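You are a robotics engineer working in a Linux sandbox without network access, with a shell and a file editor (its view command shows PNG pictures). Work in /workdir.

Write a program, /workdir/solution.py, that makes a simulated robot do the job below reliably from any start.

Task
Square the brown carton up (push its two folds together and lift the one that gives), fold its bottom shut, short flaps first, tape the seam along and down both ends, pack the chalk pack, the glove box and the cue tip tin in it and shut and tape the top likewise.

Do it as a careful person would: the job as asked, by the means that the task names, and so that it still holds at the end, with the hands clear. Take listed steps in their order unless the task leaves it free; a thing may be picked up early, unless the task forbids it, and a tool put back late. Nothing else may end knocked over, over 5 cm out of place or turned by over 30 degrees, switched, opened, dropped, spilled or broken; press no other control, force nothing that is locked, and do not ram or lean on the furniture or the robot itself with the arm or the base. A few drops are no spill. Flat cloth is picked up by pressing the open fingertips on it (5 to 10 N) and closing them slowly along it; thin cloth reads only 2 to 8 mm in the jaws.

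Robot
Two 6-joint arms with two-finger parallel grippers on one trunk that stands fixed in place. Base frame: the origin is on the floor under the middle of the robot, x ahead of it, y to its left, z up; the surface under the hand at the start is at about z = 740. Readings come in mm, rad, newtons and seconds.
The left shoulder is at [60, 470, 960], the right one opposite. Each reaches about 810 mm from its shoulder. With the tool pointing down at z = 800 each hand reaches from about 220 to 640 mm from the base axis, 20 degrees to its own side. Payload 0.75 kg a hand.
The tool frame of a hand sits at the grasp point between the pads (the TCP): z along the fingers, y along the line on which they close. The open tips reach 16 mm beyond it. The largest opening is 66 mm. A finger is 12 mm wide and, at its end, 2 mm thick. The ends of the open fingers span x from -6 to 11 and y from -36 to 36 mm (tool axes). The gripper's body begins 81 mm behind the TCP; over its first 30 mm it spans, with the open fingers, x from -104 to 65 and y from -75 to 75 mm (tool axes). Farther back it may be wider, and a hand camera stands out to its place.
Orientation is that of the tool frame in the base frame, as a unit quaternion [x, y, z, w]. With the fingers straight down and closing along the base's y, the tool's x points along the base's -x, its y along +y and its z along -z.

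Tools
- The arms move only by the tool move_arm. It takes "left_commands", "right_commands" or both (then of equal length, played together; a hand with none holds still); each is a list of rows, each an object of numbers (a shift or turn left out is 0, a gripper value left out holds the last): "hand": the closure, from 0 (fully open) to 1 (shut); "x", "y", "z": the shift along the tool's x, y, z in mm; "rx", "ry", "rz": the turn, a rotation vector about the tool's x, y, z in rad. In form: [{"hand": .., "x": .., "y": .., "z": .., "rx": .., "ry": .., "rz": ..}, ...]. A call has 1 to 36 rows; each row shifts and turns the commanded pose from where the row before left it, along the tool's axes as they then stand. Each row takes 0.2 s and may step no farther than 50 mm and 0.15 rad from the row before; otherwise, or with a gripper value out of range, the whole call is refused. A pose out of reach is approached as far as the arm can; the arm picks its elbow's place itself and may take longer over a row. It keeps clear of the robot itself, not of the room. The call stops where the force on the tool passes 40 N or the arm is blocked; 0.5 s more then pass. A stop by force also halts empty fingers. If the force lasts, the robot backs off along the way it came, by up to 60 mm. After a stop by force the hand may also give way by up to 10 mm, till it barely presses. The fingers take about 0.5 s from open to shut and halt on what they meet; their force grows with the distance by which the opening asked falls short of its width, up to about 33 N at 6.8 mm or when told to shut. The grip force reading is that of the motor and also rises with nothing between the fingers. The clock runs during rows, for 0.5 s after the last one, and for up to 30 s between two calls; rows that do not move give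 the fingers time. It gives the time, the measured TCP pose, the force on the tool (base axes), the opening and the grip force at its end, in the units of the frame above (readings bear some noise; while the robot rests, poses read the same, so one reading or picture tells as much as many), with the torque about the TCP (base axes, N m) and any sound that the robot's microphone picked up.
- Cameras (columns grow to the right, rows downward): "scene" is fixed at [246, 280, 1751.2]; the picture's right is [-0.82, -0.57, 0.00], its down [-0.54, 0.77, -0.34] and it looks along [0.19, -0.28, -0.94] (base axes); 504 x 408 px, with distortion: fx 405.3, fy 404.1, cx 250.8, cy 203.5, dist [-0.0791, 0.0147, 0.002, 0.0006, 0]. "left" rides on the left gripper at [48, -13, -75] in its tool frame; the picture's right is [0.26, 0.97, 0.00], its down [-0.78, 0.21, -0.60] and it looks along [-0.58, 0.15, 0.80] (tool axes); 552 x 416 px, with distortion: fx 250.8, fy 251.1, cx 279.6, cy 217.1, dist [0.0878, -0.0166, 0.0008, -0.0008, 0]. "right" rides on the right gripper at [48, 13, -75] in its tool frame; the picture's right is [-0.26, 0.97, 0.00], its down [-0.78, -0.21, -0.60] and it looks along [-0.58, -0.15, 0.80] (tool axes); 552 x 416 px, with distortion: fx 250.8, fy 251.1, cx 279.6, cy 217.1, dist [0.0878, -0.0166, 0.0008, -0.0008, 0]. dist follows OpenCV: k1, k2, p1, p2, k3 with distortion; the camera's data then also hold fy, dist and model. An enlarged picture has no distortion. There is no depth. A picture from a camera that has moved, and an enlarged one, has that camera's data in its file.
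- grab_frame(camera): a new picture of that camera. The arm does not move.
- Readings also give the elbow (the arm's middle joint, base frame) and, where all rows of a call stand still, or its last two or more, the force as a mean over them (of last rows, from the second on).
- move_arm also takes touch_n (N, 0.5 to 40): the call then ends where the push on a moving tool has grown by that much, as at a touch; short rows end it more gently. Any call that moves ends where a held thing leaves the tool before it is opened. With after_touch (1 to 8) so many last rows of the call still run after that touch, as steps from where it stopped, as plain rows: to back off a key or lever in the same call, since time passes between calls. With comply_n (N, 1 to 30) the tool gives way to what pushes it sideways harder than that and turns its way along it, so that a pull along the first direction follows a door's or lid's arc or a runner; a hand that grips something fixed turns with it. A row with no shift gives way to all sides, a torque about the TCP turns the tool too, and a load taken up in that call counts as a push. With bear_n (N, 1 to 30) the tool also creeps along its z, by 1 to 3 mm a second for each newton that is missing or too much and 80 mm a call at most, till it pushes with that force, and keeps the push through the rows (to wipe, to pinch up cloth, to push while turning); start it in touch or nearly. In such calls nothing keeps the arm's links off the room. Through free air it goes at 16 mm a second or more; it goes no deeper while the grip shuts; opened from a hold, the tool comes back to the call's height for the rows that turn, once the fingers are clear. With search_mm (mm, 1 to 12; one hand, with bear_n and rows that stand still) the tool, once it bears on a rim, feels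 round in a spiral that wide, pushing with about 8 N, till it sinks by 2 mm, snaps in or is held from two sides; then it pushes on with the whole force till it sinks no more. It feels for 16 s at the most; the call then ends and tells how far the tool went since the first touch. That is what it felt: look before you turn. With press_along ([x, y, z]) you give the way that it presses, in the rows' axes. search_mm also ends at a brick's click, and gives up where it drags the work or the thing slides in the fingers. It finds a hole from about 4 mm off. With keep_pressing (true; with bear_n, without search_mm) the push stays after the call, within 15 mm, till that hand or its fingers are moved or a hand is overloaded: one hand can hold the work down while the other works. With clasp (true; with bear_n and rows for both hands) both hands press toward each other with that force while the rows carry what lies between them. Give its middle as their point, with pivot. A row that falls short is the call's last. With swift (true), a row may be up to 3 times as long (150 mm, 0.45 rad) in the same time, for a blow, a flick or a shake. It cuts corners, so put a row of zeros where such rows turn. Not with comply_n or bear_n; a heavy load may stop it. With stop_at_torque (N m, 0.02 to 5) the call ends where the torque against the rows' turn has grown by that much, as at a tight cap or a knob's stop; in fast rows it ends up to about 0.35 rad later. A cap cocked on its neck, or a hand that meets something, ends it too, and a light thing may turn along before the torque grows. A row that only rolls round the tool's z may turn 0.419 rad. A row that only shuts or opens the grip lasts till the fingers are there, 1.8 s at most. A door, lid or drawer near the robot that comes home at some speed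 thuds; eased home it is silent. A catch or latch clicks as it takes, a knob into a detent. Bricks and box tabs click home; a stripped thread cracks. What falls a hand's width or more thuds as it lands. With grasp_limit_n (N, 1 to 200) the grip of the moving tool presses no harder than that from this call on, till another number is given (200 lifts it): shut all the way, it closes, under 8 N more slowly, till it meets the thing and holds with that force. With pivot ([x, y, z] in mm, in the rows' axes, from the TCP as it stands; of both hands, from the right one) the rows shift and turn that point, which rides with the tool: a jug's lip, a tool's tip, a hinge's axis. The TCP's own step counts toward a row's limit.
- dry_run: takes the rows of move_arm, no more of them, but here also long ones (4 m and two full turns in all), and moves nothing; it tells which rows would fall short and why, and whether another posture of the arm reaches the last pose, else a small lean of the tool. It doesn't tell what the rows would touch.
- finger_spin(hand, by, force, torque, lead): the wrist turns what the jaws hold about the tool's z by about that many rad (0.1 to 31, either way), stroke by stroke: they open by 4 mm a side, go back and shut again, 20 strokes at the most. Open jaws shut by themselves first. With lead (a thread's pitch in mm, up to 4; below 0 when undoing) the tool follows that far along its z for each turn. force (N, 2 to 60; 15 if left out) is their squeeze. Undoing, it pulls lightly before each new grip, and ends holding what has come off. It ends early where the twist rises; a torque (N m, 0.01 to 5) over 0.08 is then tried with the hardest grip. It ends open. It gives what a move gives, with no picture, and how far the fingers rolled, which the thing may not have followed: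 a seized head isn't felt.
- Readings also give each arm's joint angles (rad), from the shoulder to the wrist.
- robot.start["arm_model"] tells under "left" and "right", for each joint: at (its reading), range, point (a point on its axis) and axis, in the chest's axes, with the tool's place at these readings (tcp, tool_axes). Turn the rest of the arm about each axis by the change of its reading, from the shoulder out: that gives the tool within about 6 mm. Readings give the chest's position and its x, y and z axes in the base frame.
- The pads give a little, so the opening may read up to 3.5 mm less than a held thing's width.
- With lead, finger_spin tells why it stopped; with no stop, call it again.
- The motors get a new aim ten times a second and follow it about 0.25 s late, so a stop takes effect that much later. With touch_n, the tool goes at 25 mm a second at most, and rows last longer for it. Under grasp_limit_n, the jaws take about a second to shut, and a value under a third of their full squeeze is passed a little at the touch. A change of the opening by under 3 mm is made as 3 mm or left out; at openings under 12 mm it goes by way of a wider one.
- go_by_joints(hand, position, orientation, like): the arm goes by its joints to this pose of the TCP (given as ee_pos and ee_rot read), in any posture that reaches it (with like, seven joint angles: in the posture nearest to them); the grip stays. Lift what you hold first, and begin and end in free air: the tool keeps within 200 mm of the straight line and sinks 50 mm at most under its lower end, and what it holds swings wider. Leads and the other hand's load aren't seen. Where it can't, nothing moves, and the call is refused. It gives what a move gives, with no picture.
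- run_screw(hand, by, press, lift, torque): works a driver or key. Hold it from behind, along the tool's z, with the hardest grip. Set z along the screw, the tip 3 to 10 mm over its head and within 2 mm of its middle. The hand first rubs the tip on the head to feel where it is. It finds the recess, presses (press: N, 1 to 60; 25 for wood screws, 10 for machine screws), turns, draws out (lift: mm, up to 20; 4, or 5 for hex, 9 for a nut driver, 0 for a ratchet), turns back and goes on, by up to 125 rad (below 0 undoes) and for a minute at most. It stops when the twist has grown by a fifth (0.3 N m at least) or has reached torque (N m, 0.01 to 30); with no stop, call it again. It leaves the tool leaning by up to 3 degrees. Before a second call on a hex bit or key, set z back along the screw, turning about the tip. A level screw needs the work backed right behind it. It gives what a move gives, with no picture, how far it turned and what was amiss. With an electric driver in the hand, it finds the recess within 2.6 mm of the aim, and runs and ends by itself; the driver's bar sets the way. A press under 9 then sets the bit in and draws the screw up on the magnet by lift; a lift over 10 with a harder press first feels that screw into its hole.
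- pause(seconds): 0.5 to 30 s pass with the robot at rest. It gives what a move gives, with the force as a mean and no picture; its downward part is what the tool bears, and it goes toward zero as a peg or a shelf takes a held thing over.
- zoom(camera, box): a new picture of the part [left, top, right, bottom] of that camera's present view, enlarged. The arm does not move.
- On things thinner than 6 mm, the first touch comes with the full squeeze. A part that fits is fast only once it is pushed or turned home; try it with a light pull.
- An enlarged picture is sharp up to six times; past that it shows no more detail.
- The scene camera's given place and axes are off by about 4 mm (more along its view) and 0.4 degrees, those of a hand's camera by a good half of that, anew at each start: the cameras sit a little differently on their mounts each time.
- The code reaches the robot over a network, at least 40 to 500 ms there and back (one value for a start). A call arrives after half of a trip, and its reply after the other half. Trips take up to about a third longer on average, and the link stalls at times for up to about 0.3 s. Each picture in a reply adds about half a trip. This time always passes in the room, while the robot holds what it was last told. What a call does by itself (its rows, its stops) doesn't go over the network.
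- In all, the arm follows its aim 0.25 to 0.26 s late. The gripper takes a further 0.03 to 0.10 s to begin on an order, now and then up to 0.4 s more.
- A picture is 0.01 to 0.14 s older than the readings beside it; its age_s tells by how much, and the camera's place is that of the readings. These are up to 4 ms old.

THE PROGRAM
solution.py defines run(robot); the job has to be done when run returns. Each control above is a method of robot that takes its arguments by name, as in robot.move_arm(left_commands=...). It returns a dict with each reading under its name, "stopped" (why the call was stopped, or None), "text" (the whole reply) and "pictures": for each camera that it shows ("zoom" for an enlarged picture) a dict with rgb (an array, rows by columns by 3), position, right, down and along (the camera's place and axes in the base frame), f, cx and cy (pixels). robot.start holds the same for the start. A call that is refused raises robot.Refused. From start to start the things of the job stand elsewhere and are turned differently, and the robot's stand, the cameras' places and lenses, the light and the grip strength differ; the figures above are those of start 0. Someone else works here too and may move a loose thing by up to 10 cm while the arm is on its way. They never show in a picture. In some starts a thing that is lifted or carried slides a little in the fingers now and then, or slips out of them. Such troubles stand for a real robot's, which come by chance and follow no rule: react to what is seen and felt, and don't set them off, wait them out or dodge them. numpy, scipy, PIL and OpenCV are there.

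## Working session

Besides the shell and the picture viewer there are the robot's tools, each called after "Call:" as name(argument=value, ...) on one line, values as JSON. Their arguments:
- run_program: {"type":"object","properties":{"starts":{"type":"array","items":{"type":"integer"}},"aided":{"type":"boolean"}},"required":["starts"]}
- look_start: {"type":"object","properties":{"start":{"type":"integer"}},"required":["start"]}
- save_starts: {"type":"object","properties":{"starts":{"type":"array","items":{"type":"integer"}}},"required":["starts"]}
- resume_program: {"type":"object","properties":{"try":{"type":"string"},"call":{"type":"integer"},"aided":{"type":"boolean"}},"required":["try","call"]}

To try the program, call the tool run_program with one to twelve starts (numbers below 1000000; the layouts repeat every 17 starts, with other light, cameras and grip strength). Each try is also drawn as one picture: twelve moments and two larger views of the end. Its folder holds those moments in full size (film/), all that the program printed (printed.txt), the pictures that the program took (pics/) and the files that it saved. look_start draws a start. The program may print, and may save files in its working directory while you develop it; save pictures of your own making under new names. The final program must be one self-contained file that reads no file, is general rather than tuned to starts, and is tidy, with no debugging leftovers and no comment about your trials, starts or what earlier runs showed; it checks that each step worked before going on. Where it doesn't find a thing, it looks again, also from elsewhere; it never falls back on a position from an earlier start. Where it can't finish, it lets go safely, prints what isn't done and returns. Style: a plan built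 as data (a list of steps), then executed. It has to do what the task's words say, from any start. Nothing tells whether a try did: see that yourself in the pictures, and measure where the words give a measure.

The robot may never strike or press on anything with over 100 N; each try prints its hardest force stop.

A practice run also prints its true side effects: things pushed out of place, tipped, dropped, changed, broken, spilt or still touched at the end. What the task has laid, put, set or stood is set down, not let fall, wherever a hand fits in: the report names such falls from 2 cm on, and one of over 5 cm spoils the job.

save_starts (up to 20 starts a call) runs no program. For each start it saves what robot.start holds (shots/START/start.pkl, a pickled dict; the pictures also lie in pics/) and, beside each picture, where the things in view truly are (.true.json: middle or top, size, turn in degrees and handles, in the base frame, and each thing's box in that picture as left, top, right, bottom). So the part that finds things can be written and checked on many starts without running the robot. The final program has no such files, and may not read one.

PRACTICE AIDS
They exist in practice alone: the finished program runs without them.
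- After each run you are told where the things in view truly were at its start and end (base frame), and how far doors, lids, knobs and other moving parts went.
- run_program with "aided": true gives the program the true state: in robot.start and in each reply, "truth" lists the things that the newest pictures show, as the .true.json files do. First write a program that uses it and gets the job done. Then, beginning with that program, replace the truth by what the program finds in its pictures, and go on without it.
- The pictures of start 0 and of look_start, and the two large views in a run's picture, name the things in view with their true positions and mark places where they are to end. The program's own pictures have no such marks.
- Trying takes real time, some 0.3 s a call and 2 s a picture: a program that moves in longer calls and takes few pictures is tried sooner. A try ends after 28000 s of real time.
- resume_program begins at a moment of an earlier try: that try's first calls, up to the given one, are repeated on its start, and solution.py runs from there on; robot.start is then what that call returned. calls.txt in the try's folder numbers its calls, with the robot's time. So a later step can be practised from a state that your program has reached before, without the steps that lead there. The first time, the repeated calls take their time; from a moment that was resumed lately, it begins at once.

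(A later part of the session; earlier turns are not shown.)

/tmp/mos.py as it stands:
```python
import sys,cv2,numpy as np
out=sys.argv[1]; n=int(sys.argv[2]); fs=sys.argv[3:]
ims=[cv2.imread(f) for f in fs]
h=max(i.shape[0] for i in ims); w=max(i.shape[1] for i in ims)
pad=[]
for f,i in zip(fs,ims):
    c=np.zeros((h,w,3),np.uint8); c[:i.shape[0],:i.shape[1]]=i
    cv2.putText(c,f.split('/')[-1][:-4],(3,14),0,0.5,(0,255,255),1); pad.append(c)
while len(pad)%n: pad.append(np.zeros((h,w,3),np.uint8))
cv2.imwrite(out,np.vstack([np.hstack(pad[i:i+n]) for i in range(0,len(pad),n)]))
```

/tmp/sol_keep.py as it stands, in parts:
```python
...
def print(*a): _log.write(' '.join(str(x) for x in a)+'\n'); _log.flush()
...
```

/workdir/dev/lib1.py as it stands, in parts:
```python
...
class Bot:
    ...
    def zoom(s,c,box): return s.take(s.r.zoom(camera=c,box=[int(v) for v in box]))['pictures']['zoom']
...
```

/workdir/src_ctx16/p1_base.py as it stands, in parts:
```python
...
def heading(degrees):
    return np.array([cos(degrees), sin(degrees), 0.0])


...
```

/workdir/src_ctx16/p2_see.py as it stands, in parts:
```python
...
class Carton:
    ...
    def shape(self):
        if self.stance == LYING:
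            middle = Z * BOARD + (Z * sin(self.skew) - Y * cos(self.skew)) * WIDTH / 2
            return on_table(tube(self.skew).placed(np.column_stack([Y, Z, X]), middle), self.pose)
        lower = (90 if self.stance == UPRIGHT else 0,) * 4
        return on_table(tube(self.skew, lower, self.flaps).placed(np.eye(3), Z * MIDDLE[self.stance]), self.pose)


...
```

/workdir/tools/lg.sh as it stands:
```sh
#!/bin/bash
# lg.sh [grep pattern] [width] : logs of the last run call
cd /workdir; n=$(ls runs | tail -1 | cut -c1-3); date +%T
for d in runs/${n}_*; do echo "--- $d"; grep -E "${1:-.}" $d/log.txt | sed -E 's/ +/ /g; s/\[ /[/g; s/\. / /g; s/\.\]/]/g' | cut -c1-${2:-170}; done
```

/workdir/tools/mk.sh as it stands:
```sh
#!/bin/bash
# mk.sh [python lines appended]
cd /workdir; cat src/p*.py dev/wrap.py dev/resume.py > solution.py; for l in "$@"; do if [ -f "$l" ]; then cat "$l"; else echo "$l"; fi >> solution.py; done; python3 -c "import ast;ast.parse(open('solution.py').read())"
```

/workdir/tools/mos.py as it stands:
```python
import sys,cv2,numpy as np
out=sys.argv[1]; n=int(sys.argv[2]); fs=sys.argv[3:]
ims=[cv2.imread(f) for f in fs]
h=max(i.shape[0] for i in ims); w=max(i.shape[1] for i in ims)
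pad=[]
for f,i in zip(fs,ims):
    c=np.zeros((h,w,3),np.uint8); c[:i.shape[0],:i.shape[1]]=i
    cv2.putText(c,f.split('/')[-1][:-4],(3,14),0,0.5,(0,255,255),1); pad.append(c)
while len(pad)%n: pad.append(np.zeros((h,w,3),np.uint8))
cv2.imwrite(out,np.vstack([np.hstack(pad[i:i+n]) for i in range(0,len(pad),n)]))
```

```bash
cd /workdir; sed -n '/== 6 /,/== 7 /p;/== 15 /,$p' runs/107_start104/log.txt | cut -c1-200; awk '$1>=412 && $1<=452' runs/106_start104/calls.txt | tr '\n' ';'; ls dev tools
```

```text
== 6 tape the bottom t=284 #181
  carton #184 [ 365.9 -125.4   -2.6   92.5   55.    88.    53.4   88. ] n231 s0.98 d1.4  err [1.9 0.  0.4]  bB=53 fB=53 lB=89 rB=89 bW=92 lW=88 rW=88
  tape gun #187 [ 583.6 -484.7   26.6] m1502 err [ 1.6  0.3 -0.4] 
  tape gun #190 [ 582.  -484.5   26.7] m1469 err [ 0.   0.5 -0.3] 
  mount droop 67 @201 n70 s0.97 x1
  carton #204 [ 366.1 -123.8   -2.9   92.4   51.5   88.    52.6   88. ] n165 s0.98 d0.7  err [2.1 1.6 0.1]  bB=53 fB=53 lB=89 rB=89 bt=2 bW=92 lW=88 rW=88
  roll (134, -46, 12) [-0.8 -0.  -3.2] [-0.8 -0.1 -2.5] 21.6
  SOUND heard 339.3 rip, rip, rip, rip, rip
  roll (65, 12, 38) [-4.3  0.9  0.8] [-0.6  0.2 -2.6] 22.1
  SOUND heard 352.4 rip, rip, rip, rip
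  roll (-70, 12, 44) [-3.4 -0.2 -1.8] [ 0.1 -0.4 -4.3] 22.6
  SOUND heard 363.0 rip, rip
  roll (-126, -44, 55) [-0.9 -1.  -0.2] [1.4 1.2 1.8] 22.8
  SOUND heard 366.8 snap
  roll (-126, -44, 33) [-5.9  4.   2.6] [1.5 1.4 1.7] 22.8
  roll (-155, 30, 40) [-1.3  0.5 -2.4] [1.4 1.4 1.8] 22.6
== 7 lay the tape gun down t=376 #217
== 15 fold the top's long flaps t=641 #388
  carton #391 [404.8 -26.8  89.6  87.5 -23.   87.  -24.8  87. ] n371 s0.98 d1.1  err [ 1.   3.2 -0.4]  lB=90 rB=90 bt=-25 ft=-25 lt=90 rt=89 bW=92 lW=88 rW=88 cu[-48.  36. 759.] gl[ 27.  19. 762.] ch[
  carton #395 [405.2 -26.   89.6  87.4 -24.   87.  -25.   87. ] n271 s0.97 d0.9  err [ 1.4  4.  -0.4]  bB=90 fB=90 lB=90 rB=90 bt=-25 ft=-25 lt=90 rt=89 bW=92 lW=88 rW=88 cu[-48.  36. 759.] gl[ 27.  1
  carton #404 [ 373.6 -118.9    6.3   87.9  -25.3   87.   -24.5   87. ] n267 s0.98 d1.3  err [ 2.6 -0.6  0.3]  bB=90 fB=90 lB=90 rB=90 bt=-25 ft=-24 lt=90 rt=89 bW=92 lW=88 rW=88 cu[-47.  36. 759.] gl
  carton #408 [ 373.6 -119.1    6.2   88.4  -25.4   87.   -26.3   84. ] n103 s1.00 d1.0  err [ 2.5 -0.8  0.2]  bB=90 fB=90 lB=90 rB=90 bt=-25 ft=-24 lt=90 rt=89 bW=92 lW=88 rW=88 cu[-48.  36. 759.] gl
  carton #415 [ 374.  -117.1    6.3   87.7   51.9   88.    52.9   88. ] n234 s1.00 d1.3  err [2.9 1.3 0.3]  bB=90 fB=90 lB=90 rB=90 bt=53 ft=53 lt=90 rt=89 bW=92 lW=88 rW=88 cu[-47.  36. 759.] gl[ 28.
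== 16 tape the top t=688 #415
  carton #418 [ 373.8 -117.3    6.3   87.8   50.8   88.    52.9   88. ] n235 s1.00 d1.4  err [2.8 1.  0.3]  bB=90 fB=90 lB=90 rB=90 bt=53 ft=53 lt=90 rt=89 bW=92 lW=88 rW=88 cu[-47.  34. 759.] gl[ 27.
  tape gun #421 [ 592.9 -483.9   24.7] m1258 err [ 1.9  1.1 -0.3] 
  tape gun #424 [ 591.  -483.9   24.9] m1283 err [-0.   1.1 -0.1] 
  mount droop 67 @435 n71 s0.97 x0
  carton #438 [ 374.  -117.5    6.2   87.5   52.1   88.    53.    88. ] n179 s0.98 d0.8  err [3.  0.9 0.2]  bB=90 fB=90 lB=90 bt=53 ft=53 lt=90 rt=89 bW=92 lW=88 rW=88 cu[-47.  35. 759.] gl[ 27.  16. 
  roll (134, -46, 12) [-0.2  0.7 -1.9] [-3.2 -2.  -3. ] 21.6
  SOUND heard 742.7 rip, rip, rip, rip, rip
  roll (65, 12, 38) [-3.1  0.7  1.1] [-3.3 -1.8 -3.1] 22.1
  SOUND heard 755.7 rip, rip, rip, rip
  roll (-70, 12, 44) [-3.9  2.4 -1.9] [-0.6 -0.1 -3.7] 22.6
  SOUND heard 766.3 rip, rip, rip
  roll (-126, -44, 55) [-0.2 -0.2 -2.1] [-0.4 -0.4  1.2] 22.8
  SOUND heard 770.1 snap
  roll (-126, -44, 33) [-6.2  5.3 -0.3] [-0.4 -0.2  1.1] 22.8
  roll (-155, 30, 40) [ 0.5  2.5 -1.1] [-0.5 -0.4  1.1] 22.6
== 17 lay the tape gun down t=779 #451
  tape gun #461 [ 591.  -483.8   25. ] m1286 err [2.  1.2 0. ] 
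== 18 check the top's tape t=807 #461
  carton #465 [ 372.1 -115.     6.3   87.6   90.    90.    90.    90. ] n253 s0.95 d1.3  err [2.1 1.3 0.3]  bB=90 fB=90 lB=90 rB=90 bt=90 ft=90 lt=90 rt=90 bW=92 lW=88 rW=88 cu[-49.  37. 759.] gl[ 25.
== end t=814 #469
412 690.3 s zoom;413 690.4 s grab_frame;414 692.6 s move_arm;415 692.7 s zoom;416 692.8 s grab_frame;417 695.4 s move_arm;418 698.6 s move_arm;419 702.6 s move_arm;420 703.8 s move_arm;421 704.8 s move_arm;422 712.6 s move_arm;423 714.0 s move_arm;424 714.0 s grab_frame;425 719.2 s move_arm;426 719.2 s zoom;427 719.4 s grab_frame;428 722.5 s move_arm;429 724.1 s move_arm;430 727.3 s move_arm;431 735.1 s move_arm;432 736.3 s move_arm;433 743.8 s move_arm;434 748.4 s move_arm;435 752.3 s move_arm;436 759.0 s move_arm;437 762.7 s move_arm;438 765.1 s move_arm;439 768.9 s move_arm;440 771.9 s move_arm;441 773.5 s move_arm;442 781.1 s move_arm;443 782.3 s move_arm;444 787.9 s move_arm;445 789.5 s move_arm;446 791.5 s move_arm;447 793.9 s move_arm;448 799.5 s move_arm;449 799.5 s zoom;450 799.6 s grab_frame;451 802.7 s move_arm;452 802.8 s zoom;dev:
a.py
cal1.py
cal2.py
cal3.py
draw.py
drop.py
e1.py
e10.py
e11.py
e12.py
e13.py
e14.py
e15.py
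e16.py
e17.py
e18.py
e19.py
e2.py
e20.py
e3.py
e4.py
e5.py
e6.py
e7.py
e8.py
e9.py
edge.py
g.py
g2.py
gun1.py
ident.py
ident2.py
kin.py
ld.py
lib0.py
lib1.py
mc.py
off.py
p7_old.py
pk.py
resume.py
sag.py
see1.py
split.py
sq.py
st.py
steps1.py
t1.py
t10.py
t11.py
t12.py
t13.py
t14.py
t15.py
t16.py
t17.py
t18.py
t19.py
t2.py
t20.py
t21.py
t22.py
t23.py
t24.py
t25.py
t3.py
t30.py
t31.py
t32.py
t33.py
t34.py
t4.py
t40.py
t41.py
t42.py
t43.py
t44.py
t45.py
t46.py
t47.py
t48.py
t49.py
t5.py
t50.py
t51.py
t52.py
t53.py
t54.py
t55.py
t56.py
t57.py
t58.py
t6.py
t60.py
t7.py
t70.py
t71.py
t72.py
t8.py
t80.py
t81.py
t82.py
t9.py
tm.py
tm2.py
v.py
vis.py
wrap.py
x1.py
x10.py
x2.py
x3.py
x4.py
x5.py
x6.py
x7.py
x8.py
x9.py
y.py
z.py

tools:
b.sh
ed.py
gl.sh
l.sh
lg.sh
mk.sh
mos.py
pic.py
r.sh
res.py
tp.sh
zz.sh
```

```bash
cd /workdir; cat > dev/probe.py <<'EOF'
def run(robot):
    s=robot.start
    for k in s:
        if k.startswith(('left_','right_')) or k in('clock','heard','stopped'): print(k,np.round(s[k],3).tolist() if not isinstance(s[k],(str,type(None))) else s[k])
    print(s.get('text','')[-600:])
    for cam in ('scene','left','right'):
        r=robot.grab_frame(camera=cam)
        for t in r.get('truth',[]):
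            if 'gun' in t['name'] or t['name']=='brown carton' or 'top flap' in t['name']: print(cam,{k:v for k,v in t.items() if k!='box'})
    robot.zoom(camera='scene',box=[120,130,340,310])
EOF
tools/mk.sh dev/probe.py; sed -n '/^class Aim/,/^# -----/p' src/p1_base.py; grep -n "TAPE_ROLL\|GUN_MIDDLE\|^HANDLE\|def gun_handle" -A2 src/p2_see.py | head -40
```

```text
class Aim:
    """Where the tool's point `at` is to be, the tool's axes, its push there and its closure."""
    p: np.ndarray
    R: np.ndarray
    push: np.ndarray = field(default_factory=ZERO.copy)
    grip: float = None
    at: np.ndarray = field(default_factory=ZERO.copy)

    @property
    def tcp(self):
        return self.p - self.R @ self.at

    def but(self, shift=ZERO, **changes):
        return replace(self, p=self.p + shift, **changes)

    def towards(self, other, t):
        p = self.tcp + self.R @ other.at
        R = self.R @ Rotation.from_rotvec(Rotation.from_matrix(self.R.T @ other.R).as_rotvec() * t).as_matrix()
        return Aim(p + (other.p - p) * t, R, self.push + (other.push - self.push) * t, other.grip, other.at)

    def rows_to(self, other, step):
        span = max(norm(other.tcp - self.tcp) / step, angle_between(self.R, other.R) / 7,
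                   norm(other.push - self.push) / 3, 1)
        return int(np.ceil(span - 1e-6))


class Arm:
    """One arm: turns true tool poses and pushes into rows for its soft, slightly misread joints."""

    def __init__(self, hand, reading):
        self.hand = hand
        self.offset = np.zeros(6)
        self.lag = np.zeros(6)
        self.weight, self.weight_at = 0.0, ZERO
        self.carried = np.zeros((0, 3))
        self.read(reading)
        self.restart()

    def read(self, reading):
        h = self.hand
        self.read_pose = np.array(reading[h + "_ee_pos"], float), Rotation.from_quat(reading[h + "_ee_rot"]).as_matrix()
        self.read_q = inverse(h, *self.read_pose)
        self.opening, self.angles = reading[h + "_opening"], reading[h + "_joint angles"]

    def restart(self):
        """Go on from where the arm stands; the robot's commanded pose is then known only roughly."""
        self.command, self.anchored = self.read_pose, False
        self.q = self.read_q + self.offset
        self.aim = Aim(*self.pose())

    def trim(self, offset):
        self.q = self.q + offset - self.offset
        self.aim = Aim(*forward(self.hand, self.q))
        self.offset = offset

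    def pose(self):
        return forward(self.hand, self.read_q + self.offset)

    def error(self):
        p, R = self.pose()
        return p + R @ self.aim.at - self.aim.p

    def margin(self, q):
        return joint_margin(q - self.offset)

    def joints_for(self, aim):
        return inverse(self.hand, aim.tcp, aim.R)

    def ease(self, aims):
        """How far, in degrees, a path keeps from the joints' limits and from jumps of the wrist."""
        q = self.joints_for(aims[0])
        worst = self.margin(q)
        for a, b in zip(aims, aims[1:]):
            n = a.rows_to(b, 40)
            for k in range(1, n + 1):
                if worst < 0:
                    return worst
                last, q = q, self.joints_for(a.towards(b, k / n))
                worst = min(worst, self.margin(q), 45 - np.degrees(np.abs(q - last).max()))
        return worst

    def row(self, aim):
        q = self.joints_for(aim)
        if self.margin(q) < -3 or np.abs(q - self.q).max() > 0.8:
            raise Setback(f"the {self.hand} arm cannot reach {np.round(aim.tcp)}")
        self.lag = np.clip(self.lag + (q - self.q) / 0.003, -1, 1)
        self.q, self.aim = q, aim
        p, R, points, axes = chain(self.hand, q)

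        def torques(at, force):
            return np.array([axis @ cross(at - point, force) for point, axis in zip(points, axes)]) / 1000

        give = (torques(aim.p, aim.push) + torques(p + R @ self.weight_at, Z * self.weight)) / JOINT_STIFFNESS
        sag = torques(p - R[:, 2] * 120, Z) * JOINT_SAG
        p, R = forward(self.hand, q - self.offset + give + sag + JOINT_FRICTION * self.lag)
        p0, R0 = self.command
        shift, spin = R0.T @ (p - p0), Rotation.from_matrix(R0.T @ R).as_rotvec()
        shift *= 49.5 / max(49.5, norm(shift))
        spin *= 0.149 / max(0.149, norm(spin))
        self.command = p0 + R0 @ shift, R0 @ Rotation.from_rotvec(spin).as_matrix()
        row = dict(zip(("x", "y", "z", "rx", "ry", "rz"), map(float, [*shift, *spin])))
        if aim.grip is not None:
            row["hand"] = float(aim.grip)
        return row
128:GUN_MIDDLE = 28.5
129:HANDLE = np.array([-76.0, -17, GUN_MIDDLE])
130-UPTURNED_SAG = 9.0
131:ROLL_MIDDLE, ROLL_RADIUS = np.array([36, 9, GUN_MIDDLE]), 53.5
132:TAPE_ROLL = drum(ROLL_MIDDLE, ROLL_RADIUS, 48)
133-
134-
135:def gun_handle(length):
136-    """So much of the rounded handle as lies next to the roll."""
137:    middle = (-24 - length / 2, -17, GUN_MIDDLE)
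138-    return block(middle, (length, 24, 24)) + block(middle, (length - 2, 18, 30))
139-
--
166:    GUN: Kind(WARM, Boxes.of(TAPE_ROLL + gun_handle(129)), (307, 125, 58), 360),
167:    UPTURNED_GUN: Kind(WARM, upturned(TAPE_ROLL + gun_handle(129)), (307, 125, 58), 360),
168:    GUN_ON_EDGE: Kind(WARM, on_edge(TAPE_ROLL + gun_handle(129)), (280, 58, 160), 360),
169-}
170-# The tape roll's colour is too like the card's to search by, so the gun is sought by what shows of its red hub and handle.
--
174:    UPTURNED_GUN: Kind(RED, upturned(block((-101, -17, GUN_MIDDLE), (102, 23, 24)) + block((36, 33, 5), (46, 22, 4))), (240, 60, 58), 360),
175-    GUN_ON_EDGE: Kind(RED, on_edge(gun_handle(129)), (129, 60, 50), 360),
176-}
```

Call:
resume_program(try="106_start104", call=435, aided=true)

```text
start 104: the program ran to its end; ended at 753 s after 4 calls; force stops 0; side effects: carton front top is still touched; tape gun is still touched; picture: runs/108_start104/film.png
truly, at the start (base frame, mm): brown carton middle [438.0, -87.0, 742.0], turned -85.0 degrees; chalk pack middle [570.0, 246.0, 753.0], turned 94.0 degrees; brown carton inside top [394.0, -91.0, 818.0], turned -85.0 degrees; glove box middle [458.0, 222.0, 756.0], turned 12.0 degrees; cue tip tin middle [424.0, 88.0, 752.0], turned 31.0 degrees; brown carton front bottom flap middle [350.0, -95.0, 742.0], turned to 0.0 degrees (shut 90.0, open 0.0); brown carton left bottom flap middle [351.0, -60.0, 748.0], turned to 0.0 degrees (shut 90.0, open 0.0); brown carton back bottom flap middle [363.0, -245.0, 751.0], turned to 0.0 degrees (shut 90.0, open 0.0); brown carton left wall middle [435.0, -52.0, 748.0], turned to 2.0 degrees (shut 90.0, open 0.0); brown carton back wall middle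 [452.0, -237.0, 751.0], turned to 178.0 degrees (shut 90.0, open 0.0); brown carton right bottom flap middle [370.0, -279.0, 744.0], turned to -0.0 degrees (shut 90.0, open 0.0); brown carton right wall middle [455.0, -272.0, 744.0], turned to 2.0 degrees (shut 90.0, open 0.0); brown carton left top flap middle [520.0, -45.0, 748.0], turned to 0.0 degrees (shut 90.0, open 0.0); brown carton front top flap middle [527.0, -79.0, 742.0], turned to 0.0 degrees (shut 90.0, open 0.0); brown carton back top flap middle [540.0, -229.0, 751.0], turned to 0.0 degrees (shut 90.0, open 0.0); brown carton right top flap middle [539.0, -264.0, 744.0], turned to -0.0 degrees (shut 90.0, open 0.0)
truly, at the end (base frame, mm): brown carton middle [361.0, -41.0, 792.0], turned 6.0 degrees; brown carton front top flap middle [365.0, -79.0, 843.0], turned to 90.3 degrees (shut 90.0, open 0.0); brown carton back top flap middle [380.0, -155.0, 843.0], turned to 90.3 degrees (shut 90.0, open 0.0); brown carton right wall middle [484.0, -105.0, 792.0], turned to 87.4 degrees (shut 90.0, open 0.0); red tape gun middle [237.0, -126.0, 995.0], turned 11.0 degrees; brown carton back wall middle [384.0, -193.0, 792.0], turned to 92.6 degrees (shut 90.0, open 0.0); brown carton left top flap middle [299.0, -123.0, 839.0], turned to 90.0 degrees (shut 90.0, open 0.0); brown carton front bottom flap middle [365.0, -79.0, 742.0], turned to 90.0 degrees (shut 90.0, open 0.0); brown carton back bottom flap middle [380.0, -155.0, 742.0], turned to 90.0 degrees (shut 90.0, open 0.0); brown carton left wall middle [261.0, -129.0, 792.0], turned to 87.4 degrees (shut 90.0, open 0.0); leaflet middle [772.0, -27.0, 873.0], turned -94.0 degrees
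truly, parts that move: brown carton front bottom flap turns from 90 (shut) to 0 (open) degrees: 0 at the start, -1.6 to 90.3 on the way, 90 at the end; brown carton left bottom flap turns from 90 (shut) to 0 (open) degrees: 0 at the start, 0 to 150.3 on the way, 89.7 at the end; brown carton back bottom flap turns from 90 (shut) to 0 (open) degrees: 0 at the start, -0.6 to 90.3 on the way, 90 at the end; brown carton left wall turns from 90 (shut) to 0 (open) degrees: 2 at the start, 2 to 135 on the way, 87.4 at the end; brown carton back wall turns from 90 (shut) to 0 (open) degrees: 178 at the start, 45 to 178 on the way, 92.6 at the end; brown carton right bottom flap turns from 90 (shut) to 0 (open) degrees: -0 at the start, -0 to 150.3 on the way, 89.7 at the end; brown carton right wall turns from 90 (shut) to 0 (open) degrees: 2 at the start, 2 to 135 on the way, 87.4 at the end; brown carton left top flap turns from 90 (shut) to 0 (open) degrees: 0 at the start, 0 to 150.7 on the way, 90 at the end
```

```bash
cd /workdir; cat runs/108_start104/log.txt | cut -c1-330; ls runs/108_start104/pics; P=runs/108_start104/pics; python3 tools/mos.py /tmp/m.png 2 $P/*.png
```

```text
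stopped None
clock 752.3
left_ee_pos [423.4, -101.4, 864.9]
left_ee_rot [0.574, 0.721, -0.251, 0.296]
left_ft_force [-0.5, 1.1, 13.8]
left_ft_torque [-0.27, -0.19, 0.08]
left_opening 0.0
left_grasp_force 22.7
left_joint angles [0.909, 0.859, 0.0, 1.077, 0.649, 0.562, -0.88]
left_elbow [222.9, 259.9, 1111.0]
right_ee_pos [164.1, -142.5, 1047.2]
right_ee_rot [0.723, -0.601, 0.077, -0.332]
right_ft_force [0.5, 3.0, 4.6]
right_ft_torque [-0.01, -0.83, 0.01]
right_opening 22.6
right_grasp_force 33.4
right_joint angles [1.56, -0.339, 0.0, 2.117, -0.646, 0.998, 0.063]
right_elbow [60.0, -513.1, 1263.0]
0.0
left_grasp_force: 22.7
left_joint angles: [0.909, 0.859, 0.0, 1.077, 0.649, 0.562, -0.88]
left_elbow: [222.9, 259.9, 1111.0]
right_ee_pos: [164.1, -142.5, 1047.2]
right_ee_rot: [0.723, -0.601, 0.077, -0.332]
right_ft_force: [0.5, 3.0, 4.6]
right_ft_torque: [-0.01, -0.83, 0.01]
right_opening: 22.6
right_grasp_force: 33.4
right_joint angles: [1.56, -0.339, 0.0, 2.117, -0.646, 0.998, 0.063]
right_elbow: [60.0, -513.1, 1263.0]
left joints allow a turn about the tool's z of: [2.094, -3.84]
chest position: [-0.1, -0.1, 960.0]
chest axes: [[1.0, 0.0, 0.0002], [0.0, 1.0, 0.0], [-0.0002, 0.0, 1.0]]
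scene {'name': 'brown carton', 'centre': [361.0, -41.0, 792.0], 'size': [220.0, 101.0, 4.0], 'yaw': 6.0, 'tilt': 90, 'foot_top_z': [742.0, 843.0]}
scene {'name': 'brown carton front top flap', 'centre': [365.0, -79.0, 843.0], 'handles': [[368.0, -108.0, 843.0]], 'moves': 'turns', 'axis': [0.99, 0.11, 0.0], 'pivot': [361.0, -41.0, 843.0], 'now': 90.3, 'shut_open': [90.0, 0.0]}
scene {'name': 'brown carton back top flap', 'centre': [380.0, -155.0, 843.0], 'handles': [[377.0, -125.0, 843.0]], 'moves': 'turns', 'axis': [-0.99, -0.11, 0.0], 'pivot': [384.0, -193.0, 843.0], 'now': 90.3, 'shut_open': [90.0, 0.0]}
scene {'name': 'red tape gun', 'centre': [237.0, -126.0, 995.0], 'size': [307.0, 125.0, 58.0], 'yaw': 11.0, 'tilt': 94, 'foot_top_z': [838.0, 1152.0], 'handles': [[162.0, -139.0, 1052.0]]}
scene {'name': 'brown carton left top flap', 'centre': [299.0, -123.0, 839.0], 'handles': [[329.0, -119.0, 839.0]], 'moves': 'turns', 'axis': [-0.15, 0.99, 0.0], 'pivot': [261.0, -129.0, 839.0], 'now': 90.0, 'shut_open': [90.0, 0.0]}
left {'name': 'brown carton', 'centre': [361.0, -41.0, 792.0], 'size': [220.0, 101.0, 4.0], 'yaw': 6.0, 'tilt': 90, 'foot_top_z': [742.0, 843.0]}
left {'name': 'brown carton front top flap', 'centre': [365.0, -79.0, 843.0], 'handles': [[368.0, -108.0, 843.0]], 'moves': 'turns', 'axis': [0.99, 0.11, 0.0], 'pivot': [361.0, -41.0, 843.0], 'now': 90.3, 'shut_open': [90.0, 0.0]}
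left {'name': 'brown carton back top flap', 'centre': [380.0, -155.0, 843.0], 'handles': [[377.0, -125.0, 843.0]], 'moves': 'turns', 'axis': [-0.99, -0.11, 0.0], 'pivot': [384.0, -193.0, 843.0], 'now': 90.3, 'shut_open': [90.0, 0.0]}
left {'name': 'red tape gun', 'centre': [237.0, -126.0, 995.0], 'size': [307.0, 125.0, 58.0], 'yaw': 11.0, 'tilt': 94, 'foot_top_z': [838.0, 1152.0], 'handles': [[162.0, -139.0, 1052.0]]}
left {'name': 'brown carton left top flap', 'centre': [299.0, -123.0, 839.0], 'handles': [[329.0, -119.0, 839.0]], 'moves': 'turns', 'axis': [-0.15, 0.99, 0.0], 'pivot': [261.0, -129.0, 839.0], 'now': 90.0, 'shut_open': [90.0, 0.0]}
right {'name': 'brown carton', 'centre': [361.0, -41.0, 792.0], 'size': [220.0, 101.0, 4.0], 'yaw': 6.0, 'tilt': 90, 'foot_top_z': [742.0, 843.0]}
right {'name': 'brown carton front top flap', 'centre': [365.0, -79.0, 843.0], 'handles': [[368.0, -108.0, 843.0]], 'moves': 'turns', 'axis': [0.99, 0.11, 0.0], 'pivot': [361.0, -41.0, 843.0], 'now': 90.3, 'shut_open': [90.0, 0.0]}
right {'name': 'brown carton back top flap', 'centre': [380.0, -155.0, 843.0], 'handles': [[377.0, -125.0, 843.0]], 'moves': 'turns', 'axis': [-0.99, -0.11, 0.0], 'pivot': [384.0, -193.0, 843.0], 'now': 90.3, 'shut_open': [90.0, 0.0]}
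right {'name': 'red tape gun', 'centre': [237.0, -126.0, 995.0], 'size': [307.0, 125.0, 58.0], 'yaw': 11.0, 'tilt': 94, 'foot_top_z': [838.0, 1152.0], 'handles': [[162.0, -139.0, 1052.0]]}
right {'name': 'brown carton left top flap', 'centre': [299.0, -123.0, 839.0], 'handles': [[329.0, -119.0, 839.0]], 'moves': 'turns', 'axis': [-0.15, 0.99, 0.0], 'pivot': [261.0, -129.0, 839.0], 'now': 90.0, 'shut_open': [90.0, 0.0]}
484_scene.json
484_scene.png
485_left.json
485_left.png
486_right.json
486_right.png
487_zoom.json
487_zoom.png
```

View /tmp/m.png

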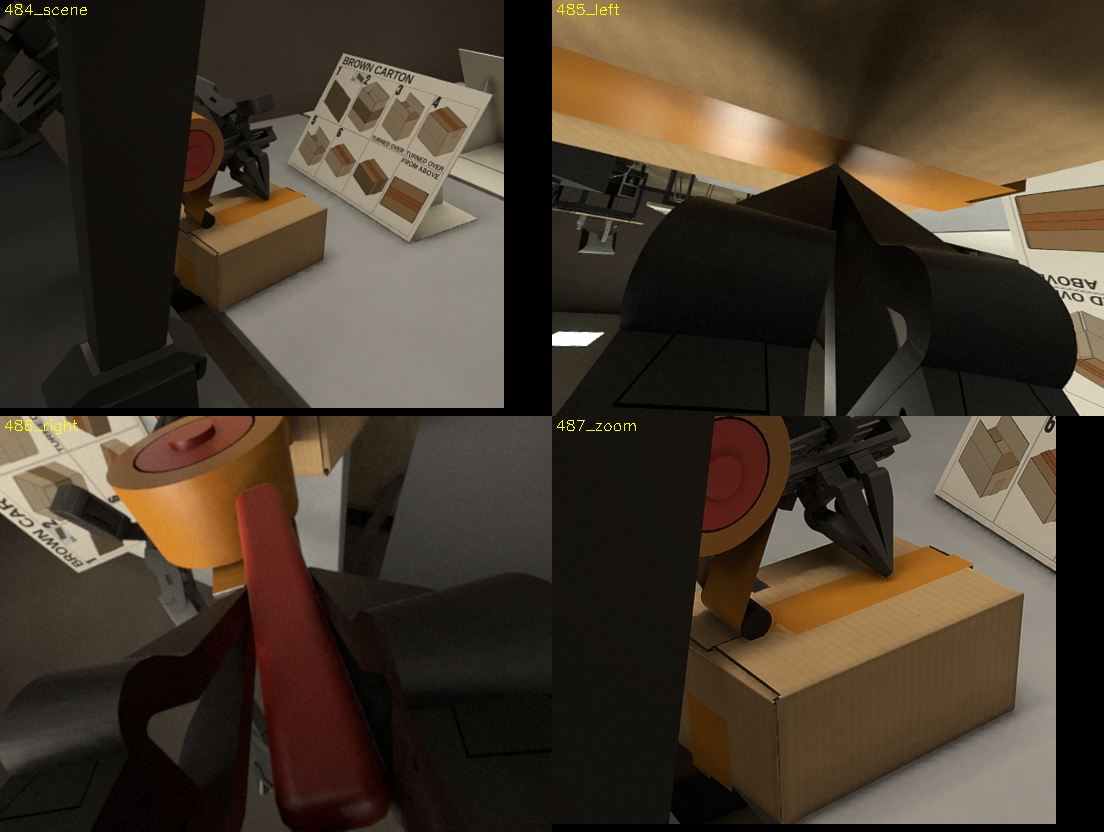

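```bash
cd /workdir; cat > dev/probe.py <<'EOF'
def run(robot):
    robot.zoom(camera='scene',box=[165,170,265,251])
    robot.zoom(camera='scene',box=[180,195,240,244])
EOF
tools/mk.sh dev/probe.py
```

```text
(no output)
```

Call:
resume_program(try="106_start104", call=435, aided=true)

```text
start 104: the program ran to its end; ended at 753 s after 2 calls; force stops 0; side effects: carton front top is still touched; tape gun is still touched; picture: runs/109_start104/film.png
truly, at the start (base frame, mm): brown carton middle [438.0, -87.0, 742.0], turned -85.0 degrees; chalk pack middle [570.0, 246.0, 753.0], turned 94.0 degrees; brown carton inside top [394.0, -91.0, 818.0], turned -85.0 degrees; glove box middle [458.0, 222.0, 756.0], turned 12.0 degrees; cue tip tin middle [424.0, 88.0, 752.0], turned 31.0 degrees; brown carton front bottom flap middle [350.0, -95.0, 742.0], turned to 0.0 degrees (shut 90.0, open 0.0); brown carton left bottom flap middle [351.0, -60.0, 748.0], turned to 0.0 degrees (shut 90.0, open 0.0); brown carton back bottom flap middle [363.0, -245.0, 751.0], turned to 0.0 degrees (shut 90.0, open 0.0); brown carton left wall middle [435.0, -52.0, 748.0], turned to 2.0 degrees (shut 90.0, open 0.0); brown carton back wall middle [452.0, -237.0, 751.0], turned to 178.0 degrees (shut 90.0, open 0.0); brown carton right bottom flap middle [370.0, -279.0, 744.0], turned to -0.0 degrees (shut 90.0, open 0.0); brown carton right wall middle [455.0, -272.0, 744.0], turned to 2.0 degrees (shut 90.0, open 0.0); brown carton left top flap middle [520.0, -45.0, 748.0], turned to 0.0 degrees (shut 90.0, open 0.0); brown carton front top flap middle [527.0, -79.0, 742.0], turned to 0.0 degrees (shut 90.0, open 0.0); brown carton back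 top flap middle [540.0, -229.0, 751.0], turned to 0.0 degrees (shut 90.0, open 0.0); brown carton right top flap middle [539.0, -264.0, 744.0], turned to -0.0 degrees (shut 90.0, open 0.0)
truly, at the end (base frame, mm): brown carton middle [361.0, -41.0, 792.0], turned 6.0 degrees; brown carton right top flap middle [446.0, -110.0, 839.0], turned to 90.0 degrees (shut 90.0, open 0.0); brown carton front top flap middle [365.0, -79.0, 843.0], turned to 90.3 degrees (shut 90.0, open 0.0); brown carton back top flap middle [380.0, -155.0, 843.0], turned to 90.3 degrees (shut 90.0, open 0.0); brown carton right wall middle [484.0, -105.0, 792.0], turned to 87.4 degrees (shut 90.0, open 0.0); red tape gun middle [237.0, -126.0, 995.0], turned 11.0 degrees; brown carton back wall middle [384.0, -193.0, 792.0], turned to 92.6 degrees (shut 90.0, open 0.0); brown carton left top flap middle [299.0, -123.0, 839.0], turned to 90.0 degrees (shut 90.0, open 0.0); brown carton left wall middle [261.0, -129.0, 792.0], turned to 87.4 degrees (shut 90.0, open 0.0); leaflet middle [772.0, -27.0, 873.0], turned -94.0 degrees
truly, parts that move: brown carton front bottom flap turns from 90 (shut) to 0 (open) degrees: 0 at the start, 0 to 0 on the way, 0 at the end; brown carton left bottom flap turns from 90 (shut) to 0 (open) degrees: 0 at the start, 0 to 0 on the way, 0 at the end; brown carton back bottom flap turns from 90 (shut) to 0 (open) degrees: 0 at the start, 0 to 90 on the way, 90 at the end; brown carton left wall turns from 90 (shut) to 0 (open) degrees: 2 at the start, 2 to 87.4 on the way, 87.4 at the end; brown carton back wall turns from 90 (shut) to 0 (open) degrees: 178 at the start, 92.6 to 178 on the way, 92.6 at the end; brown carton right bottom flap turns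 from 90 (shut) to 0 (open) degrees: -0 at the start, -0 to -0 on the way, -0 at the end; brown carton right wall turns from 90 (shut) to 0 (open) degrees: 2 at the start, 2 to 87.4 on the way, 87.4 at the end; brown carton left top flap turns from 90 (shut) to 0 (open) degrees: 0 at the start, 0 to 90 on the way, 90 at the end
```

```bash
cd /workdir; P=runs/109_start104/pics; python3 - <<'EOF'
import glob,cv2,numpy as np
fs=sorted(glob.glob('/workdir/runs/109_start104/pics/*.png'))
im=[cv2.resize(cv2.imread(f),None,fx=1.6,fy=1.6,interpolation=cv2.INTER_CUBIC) for f in fs]
h=min(i.shape[0] for i in im)
m=np.hstack([i[:h] for i in im]); m=(255*(m/255.)**0.7).astype('uint8'); cv2.imwrite('/tmp/m.png',m)
EOF
cat dev/t80.py; cat tools/tp.sh
```

```text
__name__='x'
exec(open('/workdir/dev/t70.py').read())
def tab(c,V,s):
    spots=np.array([c.point(s*(LENGTH/2+BOARD),0,c.crease-d) for d in range(6,90,1)])
    m=show_tape(V,spots,s*c.axes[0],c.axes[1])
    k=np.argmax(np.cumsum(m*2-1)); return 6+k
for run in sys.argv[1:]:
    print(run,' | '.join(f'{st}: near {tab(c,[v for n,v in V[:3]],-1)} far {tab(c,[v for n,v in V[:3]],1)}' for st,c,V in inspections(run)))
cd /workdir; tools/lg.sh "SOUND|err|gun|Setb" 170 | sed 's/| model.*//; s/ c \[.* op/ op/; s/bB=90 fB=90 lB=90 rB=90//; s/bW=93 lW=87 rW=87//'; cd runs/$(ls runs | tail -1)/pics; python3 /workdir/tools/mos.py /tmp/m1.png 4 $(ls *zoom.png | tail -${1:-8}); python3 -c "
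import cv2; i=cv2.imread('/tmp/m1.png'); cv2.imwrite('/tmp/m1.png',cv2.resize((255*(i/255.)**0.7).astype('uint8'),None,fx=.75,fy=.75,interpolation=3))"
```

View /tmp/m.png

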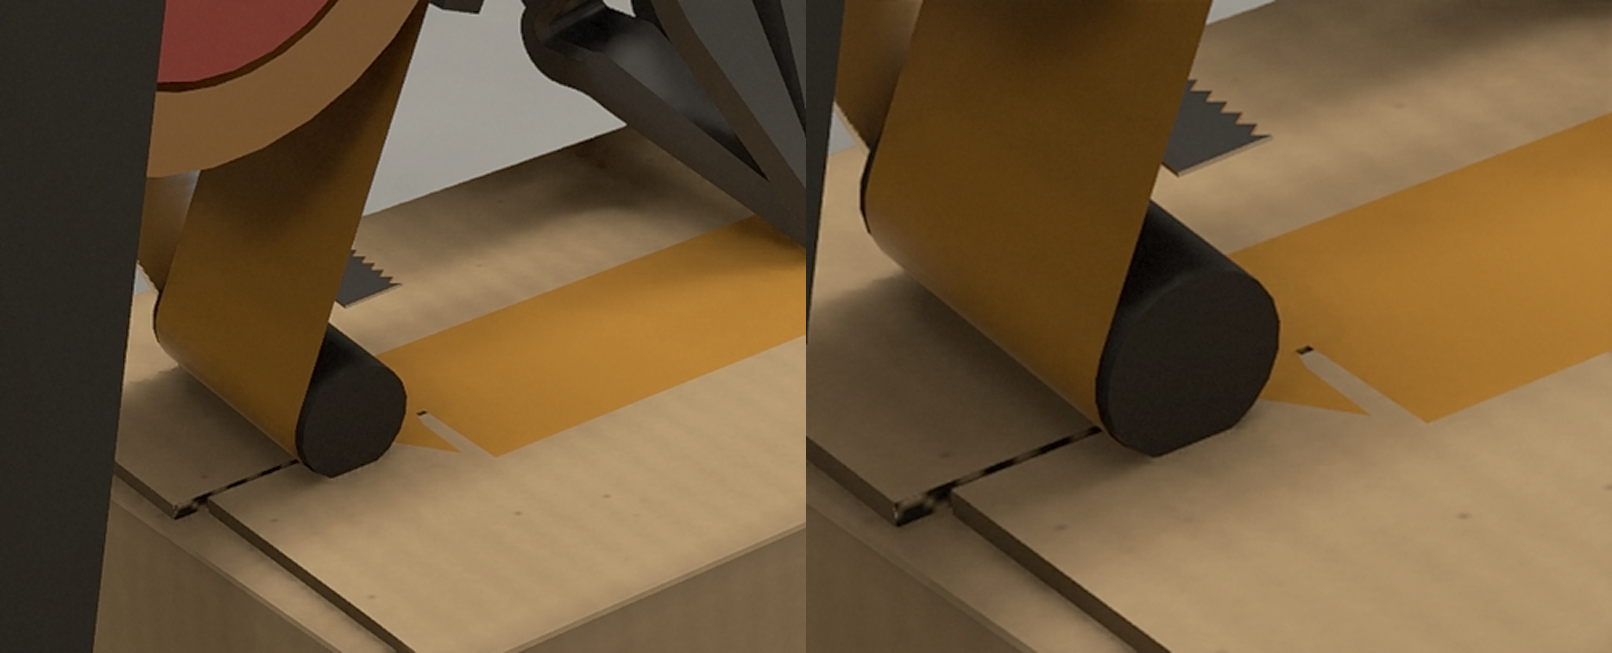

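```bash
cd /workdir; cat > dev/probe.py <<'EOF'
def run(robot):
    s=robot.start; R=Rotation.from_quat(s['right_ee_rot']).as_matrix(); d=R.T@(-heading(6)*4)
    for i in range(11):
        r=robot.move_arm(right_commands=[dict(x=d[0],y=d[1],z=d[2])])
        z=robot.zoom(camera='scene',box=[160,185,240,250])
        g=[t for t in z.get('truth',[]) if 'gun' in t['name']]
        print(i,r.get('heard'),np.array(r['right_ee_pos']),np.array(r['right_ft_force']),g and (g[0]['centre'],g[0]['yaw'],g[0]['tilt'],g[0]['foot_top_z']))
EOF
tools/mk.sh dev/probe.py
```

```text
(no output)
```

Call:
resume_program(try="106_start104", call=435, aided=true)

```text
start 104: the program ran to its end; ended at 762 s after 22 calls; force stops 0; side effects: carton front top is still touched; tape gun is still touched; picture: runs/110_start104/film.png
truly, at the start (base frame, mm): brown carton middle [438.0, -87.0, 742.0], turned -85.0 degrees; chalk pack middle [570.0, 246.0, 753.0], turned 94.0 degrees; brown carton inside top [394.0, -91.0, 818.0], turned -85.0 degrees; glove box middle [458.0, 222.0, 756.0], turned 12.0 degrees; cue tip tin middle [424.0, 88.0, 752.0], turned 31.0 degrees; brown carton front bottom flap middle [350.0, -95.0, 742.0], turned to 0.0 degrees (shut 90.0, open 0.0); brown carton left bottom flap middle [351.0, -60.0, 748.0], turned to 0.0 degrees (shut 90.0, open 0.0); brown carton back bottom flap middle [363.0, -245.0, 751.0], turned to 0.0 degrees (shut 90.0, open 0.0); brown carton left wall middle [435.0, -52.0, 748.0], turned to 2.0 degrees (shut 90.0, open 0.0); brown carton back wall middle [452.0, -237.0, 751.0], turned to 178.0 degrees (shut 90.0, open 0.0); brown carton right bottom flap middle [370.0, -279.0, 744.0], turned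 to -0.0 degrees (shut 90.0, open 0.0); brown carton right wall middle [455.0, -272.0, 744.0], turned to 2.0 degrees (shut 90.0, open 0.0); brown carton left top flap middle [520.0, -45.0, 748.0], turned to 0.0 degrees (shut 90.0, open 0.0); brown carton front top flap middle [527.0, -79.0, 742.0], turned to 0.0 degrees (shut 90.0, open 0.0); brown carton back top flap middle [540.0, -229.0, 751.0], turned to 0.0 degrees (shut 90.0, open 0.0); brown carton right top flap middle [539.0, -264.0, 744.0], turned to -0.0 degrees (shut 90.0, open 0.0)
truly, at the end (base frame, mm): brown carton middle [361.0, -41.0, 792.0], turned 6.0 degrees; brown carton right top flap middle [446.0, -110.0, 839.0], turned to 90.4 degrees (shut 90.0, open 0.0); brown carton front top flap middle [365.0, -79.0, 843.0], turned to 90.4 degrees (shut 90.0, open 0.0); brown carton back top flap middle [380.0, -155.0, 843.0], turned to 90.2 degrees (shut 90.0, open 0.0); brown carton right wall middle [484.0, -105.0, 792.0], turned to 87.4 degrees (shut 90.0, open 0.0); brown carton back wall middle [384.0, -193.0, 792.0], turned to 92.6 degrees (shut 90.0, open 0.0); red tape gun middle [182.0, -133.0, 977.0], turned 13.0 degrees; brown carton left top flap middle [299.0, -123.0, 839.0], turned to 90.1 degrees (shut 90.0, open 0.0); brown carton left wall middle [261.0, -129.0, 792.0], turned to 87.4 degrees (shut 90.0, open 0.0); leaflet middle [772.0, -27.0, 873.0], turned -94.0 degrees
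truly, parts that move: brown carton front bottom flap turns from 90 (shut) to 0 (open) degrees: 0 at the start, 0 to 0 on the way, 0 at the end; brown carton left bottom flap turns from 90 (shut) to 0 (open) degrees: 0 at the start, 0 to 0 on the way, 0 at the end; brown carton back bottom flap turns from 90 (shut) to 0 (open) degrees: 0 at the start, 0 to 90 on the way, 90 at the end; brown carton left wall turns from 90 (shut) to 0 (open) degrees: 2 at the start, 2 to 87.4 on the way, 87.4 at the end; brown carton back wall turns from 90 (shut) to 0 (open) degrees: 178 at the start, 92.6 to 178 on the way, 92.6 at the end; brown carton right bottom flap turns from 90 (shut) to 0 (open) degrees: -0 at the start, -0 to -0 on the way, -0 at the end; brown carton right wall turns from 90 (shut) to 0 (open) degrees: 2 at the start, 2 to 87.4 on the way, 87.4 at the end; brown carton left top flap turns from 90 (shut) to 0 (open) degrees: 0 at the start, 0 to 90.1 on the way, 90.1 at the end
```

```bash
cd /workdir; d=runs/$(ls runs | tail -1); echo $d; cat $d/log.txt; python3 tools/mos.py /tmp/m.png 4 $d/pics/*zoom.png; python3 -c "
import cv2; i=cv2.imread('/tmp/m.png'); cv2.imwrite('/tmp/m.png',cv2.resize((255*(i/255.)**0.7).astype('uint8'),None,fx=.85,fy=.85,interpolation=3))"
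```

```text
runs/110_start104
0 None [ 161.9 -142.7 1047.2] [1.7 5.  5.3] ([235.0, -126.0, 995.0], 11.0, 94, [838.0, 1152.0])
1 None [ 156.9 -143.6 1046.7] [2.6 3.2 5. ] ([230.0, -127.0, 995.0], 11.0, 95, [838.0, 1151.0])
2 None [ 153.  -144.3 1046.9] [2.9 4.8 5.7] ([226.0, -127.0, 995.0], 11.0, 95, [838.0, 1151.0])
3 None [ 149.4 -144.4 1046.5] [1.7 4.1 5.9] ([223.0, -127.0, 995.0], 12.0, 95, [838.0, 1151.0])
4 None [ 145.6 -144.9 1046.1] [2.  3.2 5.2] ([219.0, -128.0, 995.0], 12.0, 95, [838.0, 1151.0])
5 None [ 141.7 -145.8 1046.1] [2.4 2.5 3.9] ([215.0, -128.0, 995.0], 11.0, 95, [838.0, 1151.0])
6 None [ 137.7 -146.2 1046.1] [2.  1.1 4.9] ([211.0, -129.0, 995.0], 12.0, 95, [838.0, 1151.0])
7 None [ 133.8 -146.7 1046.1] [1.6 1.1 3.9] ([207.0, -129.0, 995.0], 12.0, 95, [838.0, 1151.0])
8 None [ 130.  -147.2 1046.2] [1.8 1.8 4.1] ([203.0, -129.0, 995.0], 12.0, 95, [838.0, 1151.0])
9 None [ 119.7 -148.8 1041. ] [ 1.1 -1.  -1.8] ([185.0, -132.0, 978.0], 13.0, 94, [814.0, 1142.0])
10 snap [ 116.6 -149.7 1039.9] [ 0.7 -0.9 -2.5] ([182.0, -133.0, 977.0], 13.0, 94, [813.0, 1141.0])
```

View /tmp/m.png

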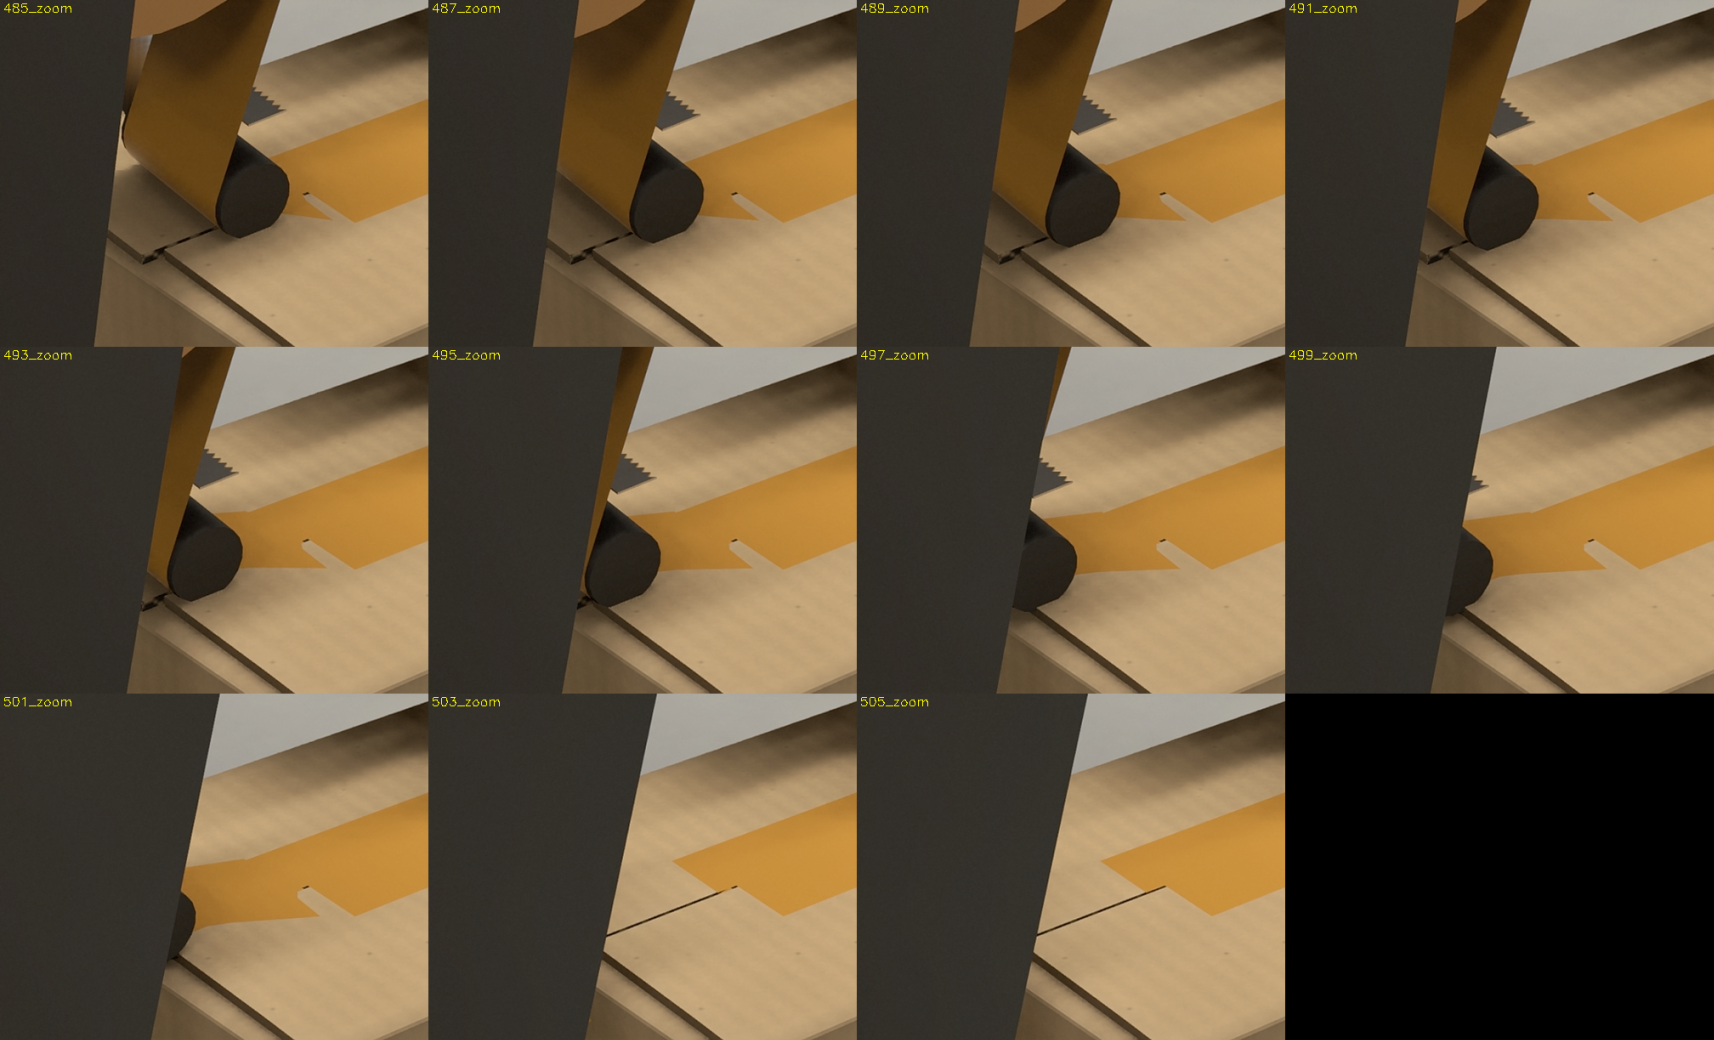

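```bash
cd /workdir; ls runs/106_start104/pics | grep png | awk -F_ '$1>455 && $1<500' | tr '\n' ' '; python3 - <<'EOF'
import cv2,numpy as np,glob
a=cv2.imread('/workdir/runs/108_start104/pics/486_right.png')
fs=[f for f in sorted(glob.glob('/workdir/runs/106_start104/pics/*right.png')) if 465<int(f.split('/')[-1][:3])<480]
print(fs)
b=cv2.imread(fs[-1])
m=np.hstack([b,a,cv2.addWeighted(a,.5,b,.5,0)]); cv2.imwrite('/tmp/m.png',(255*(m/255.)**0.7).astype('uint8'))
EOF
sed -n '/^# ---.*arm/,/^class Aim/p' src/p1_base.py | head -120
```

```text
456_zoom.png 457_right.png 459_zoom.png 460_right.png 469_right.png 471_zoom.png 472_left.png 496_zoom.png 497_right.png 499_zoom.png ['/workdir/runs/106_start104/pics/469_right.png']
```

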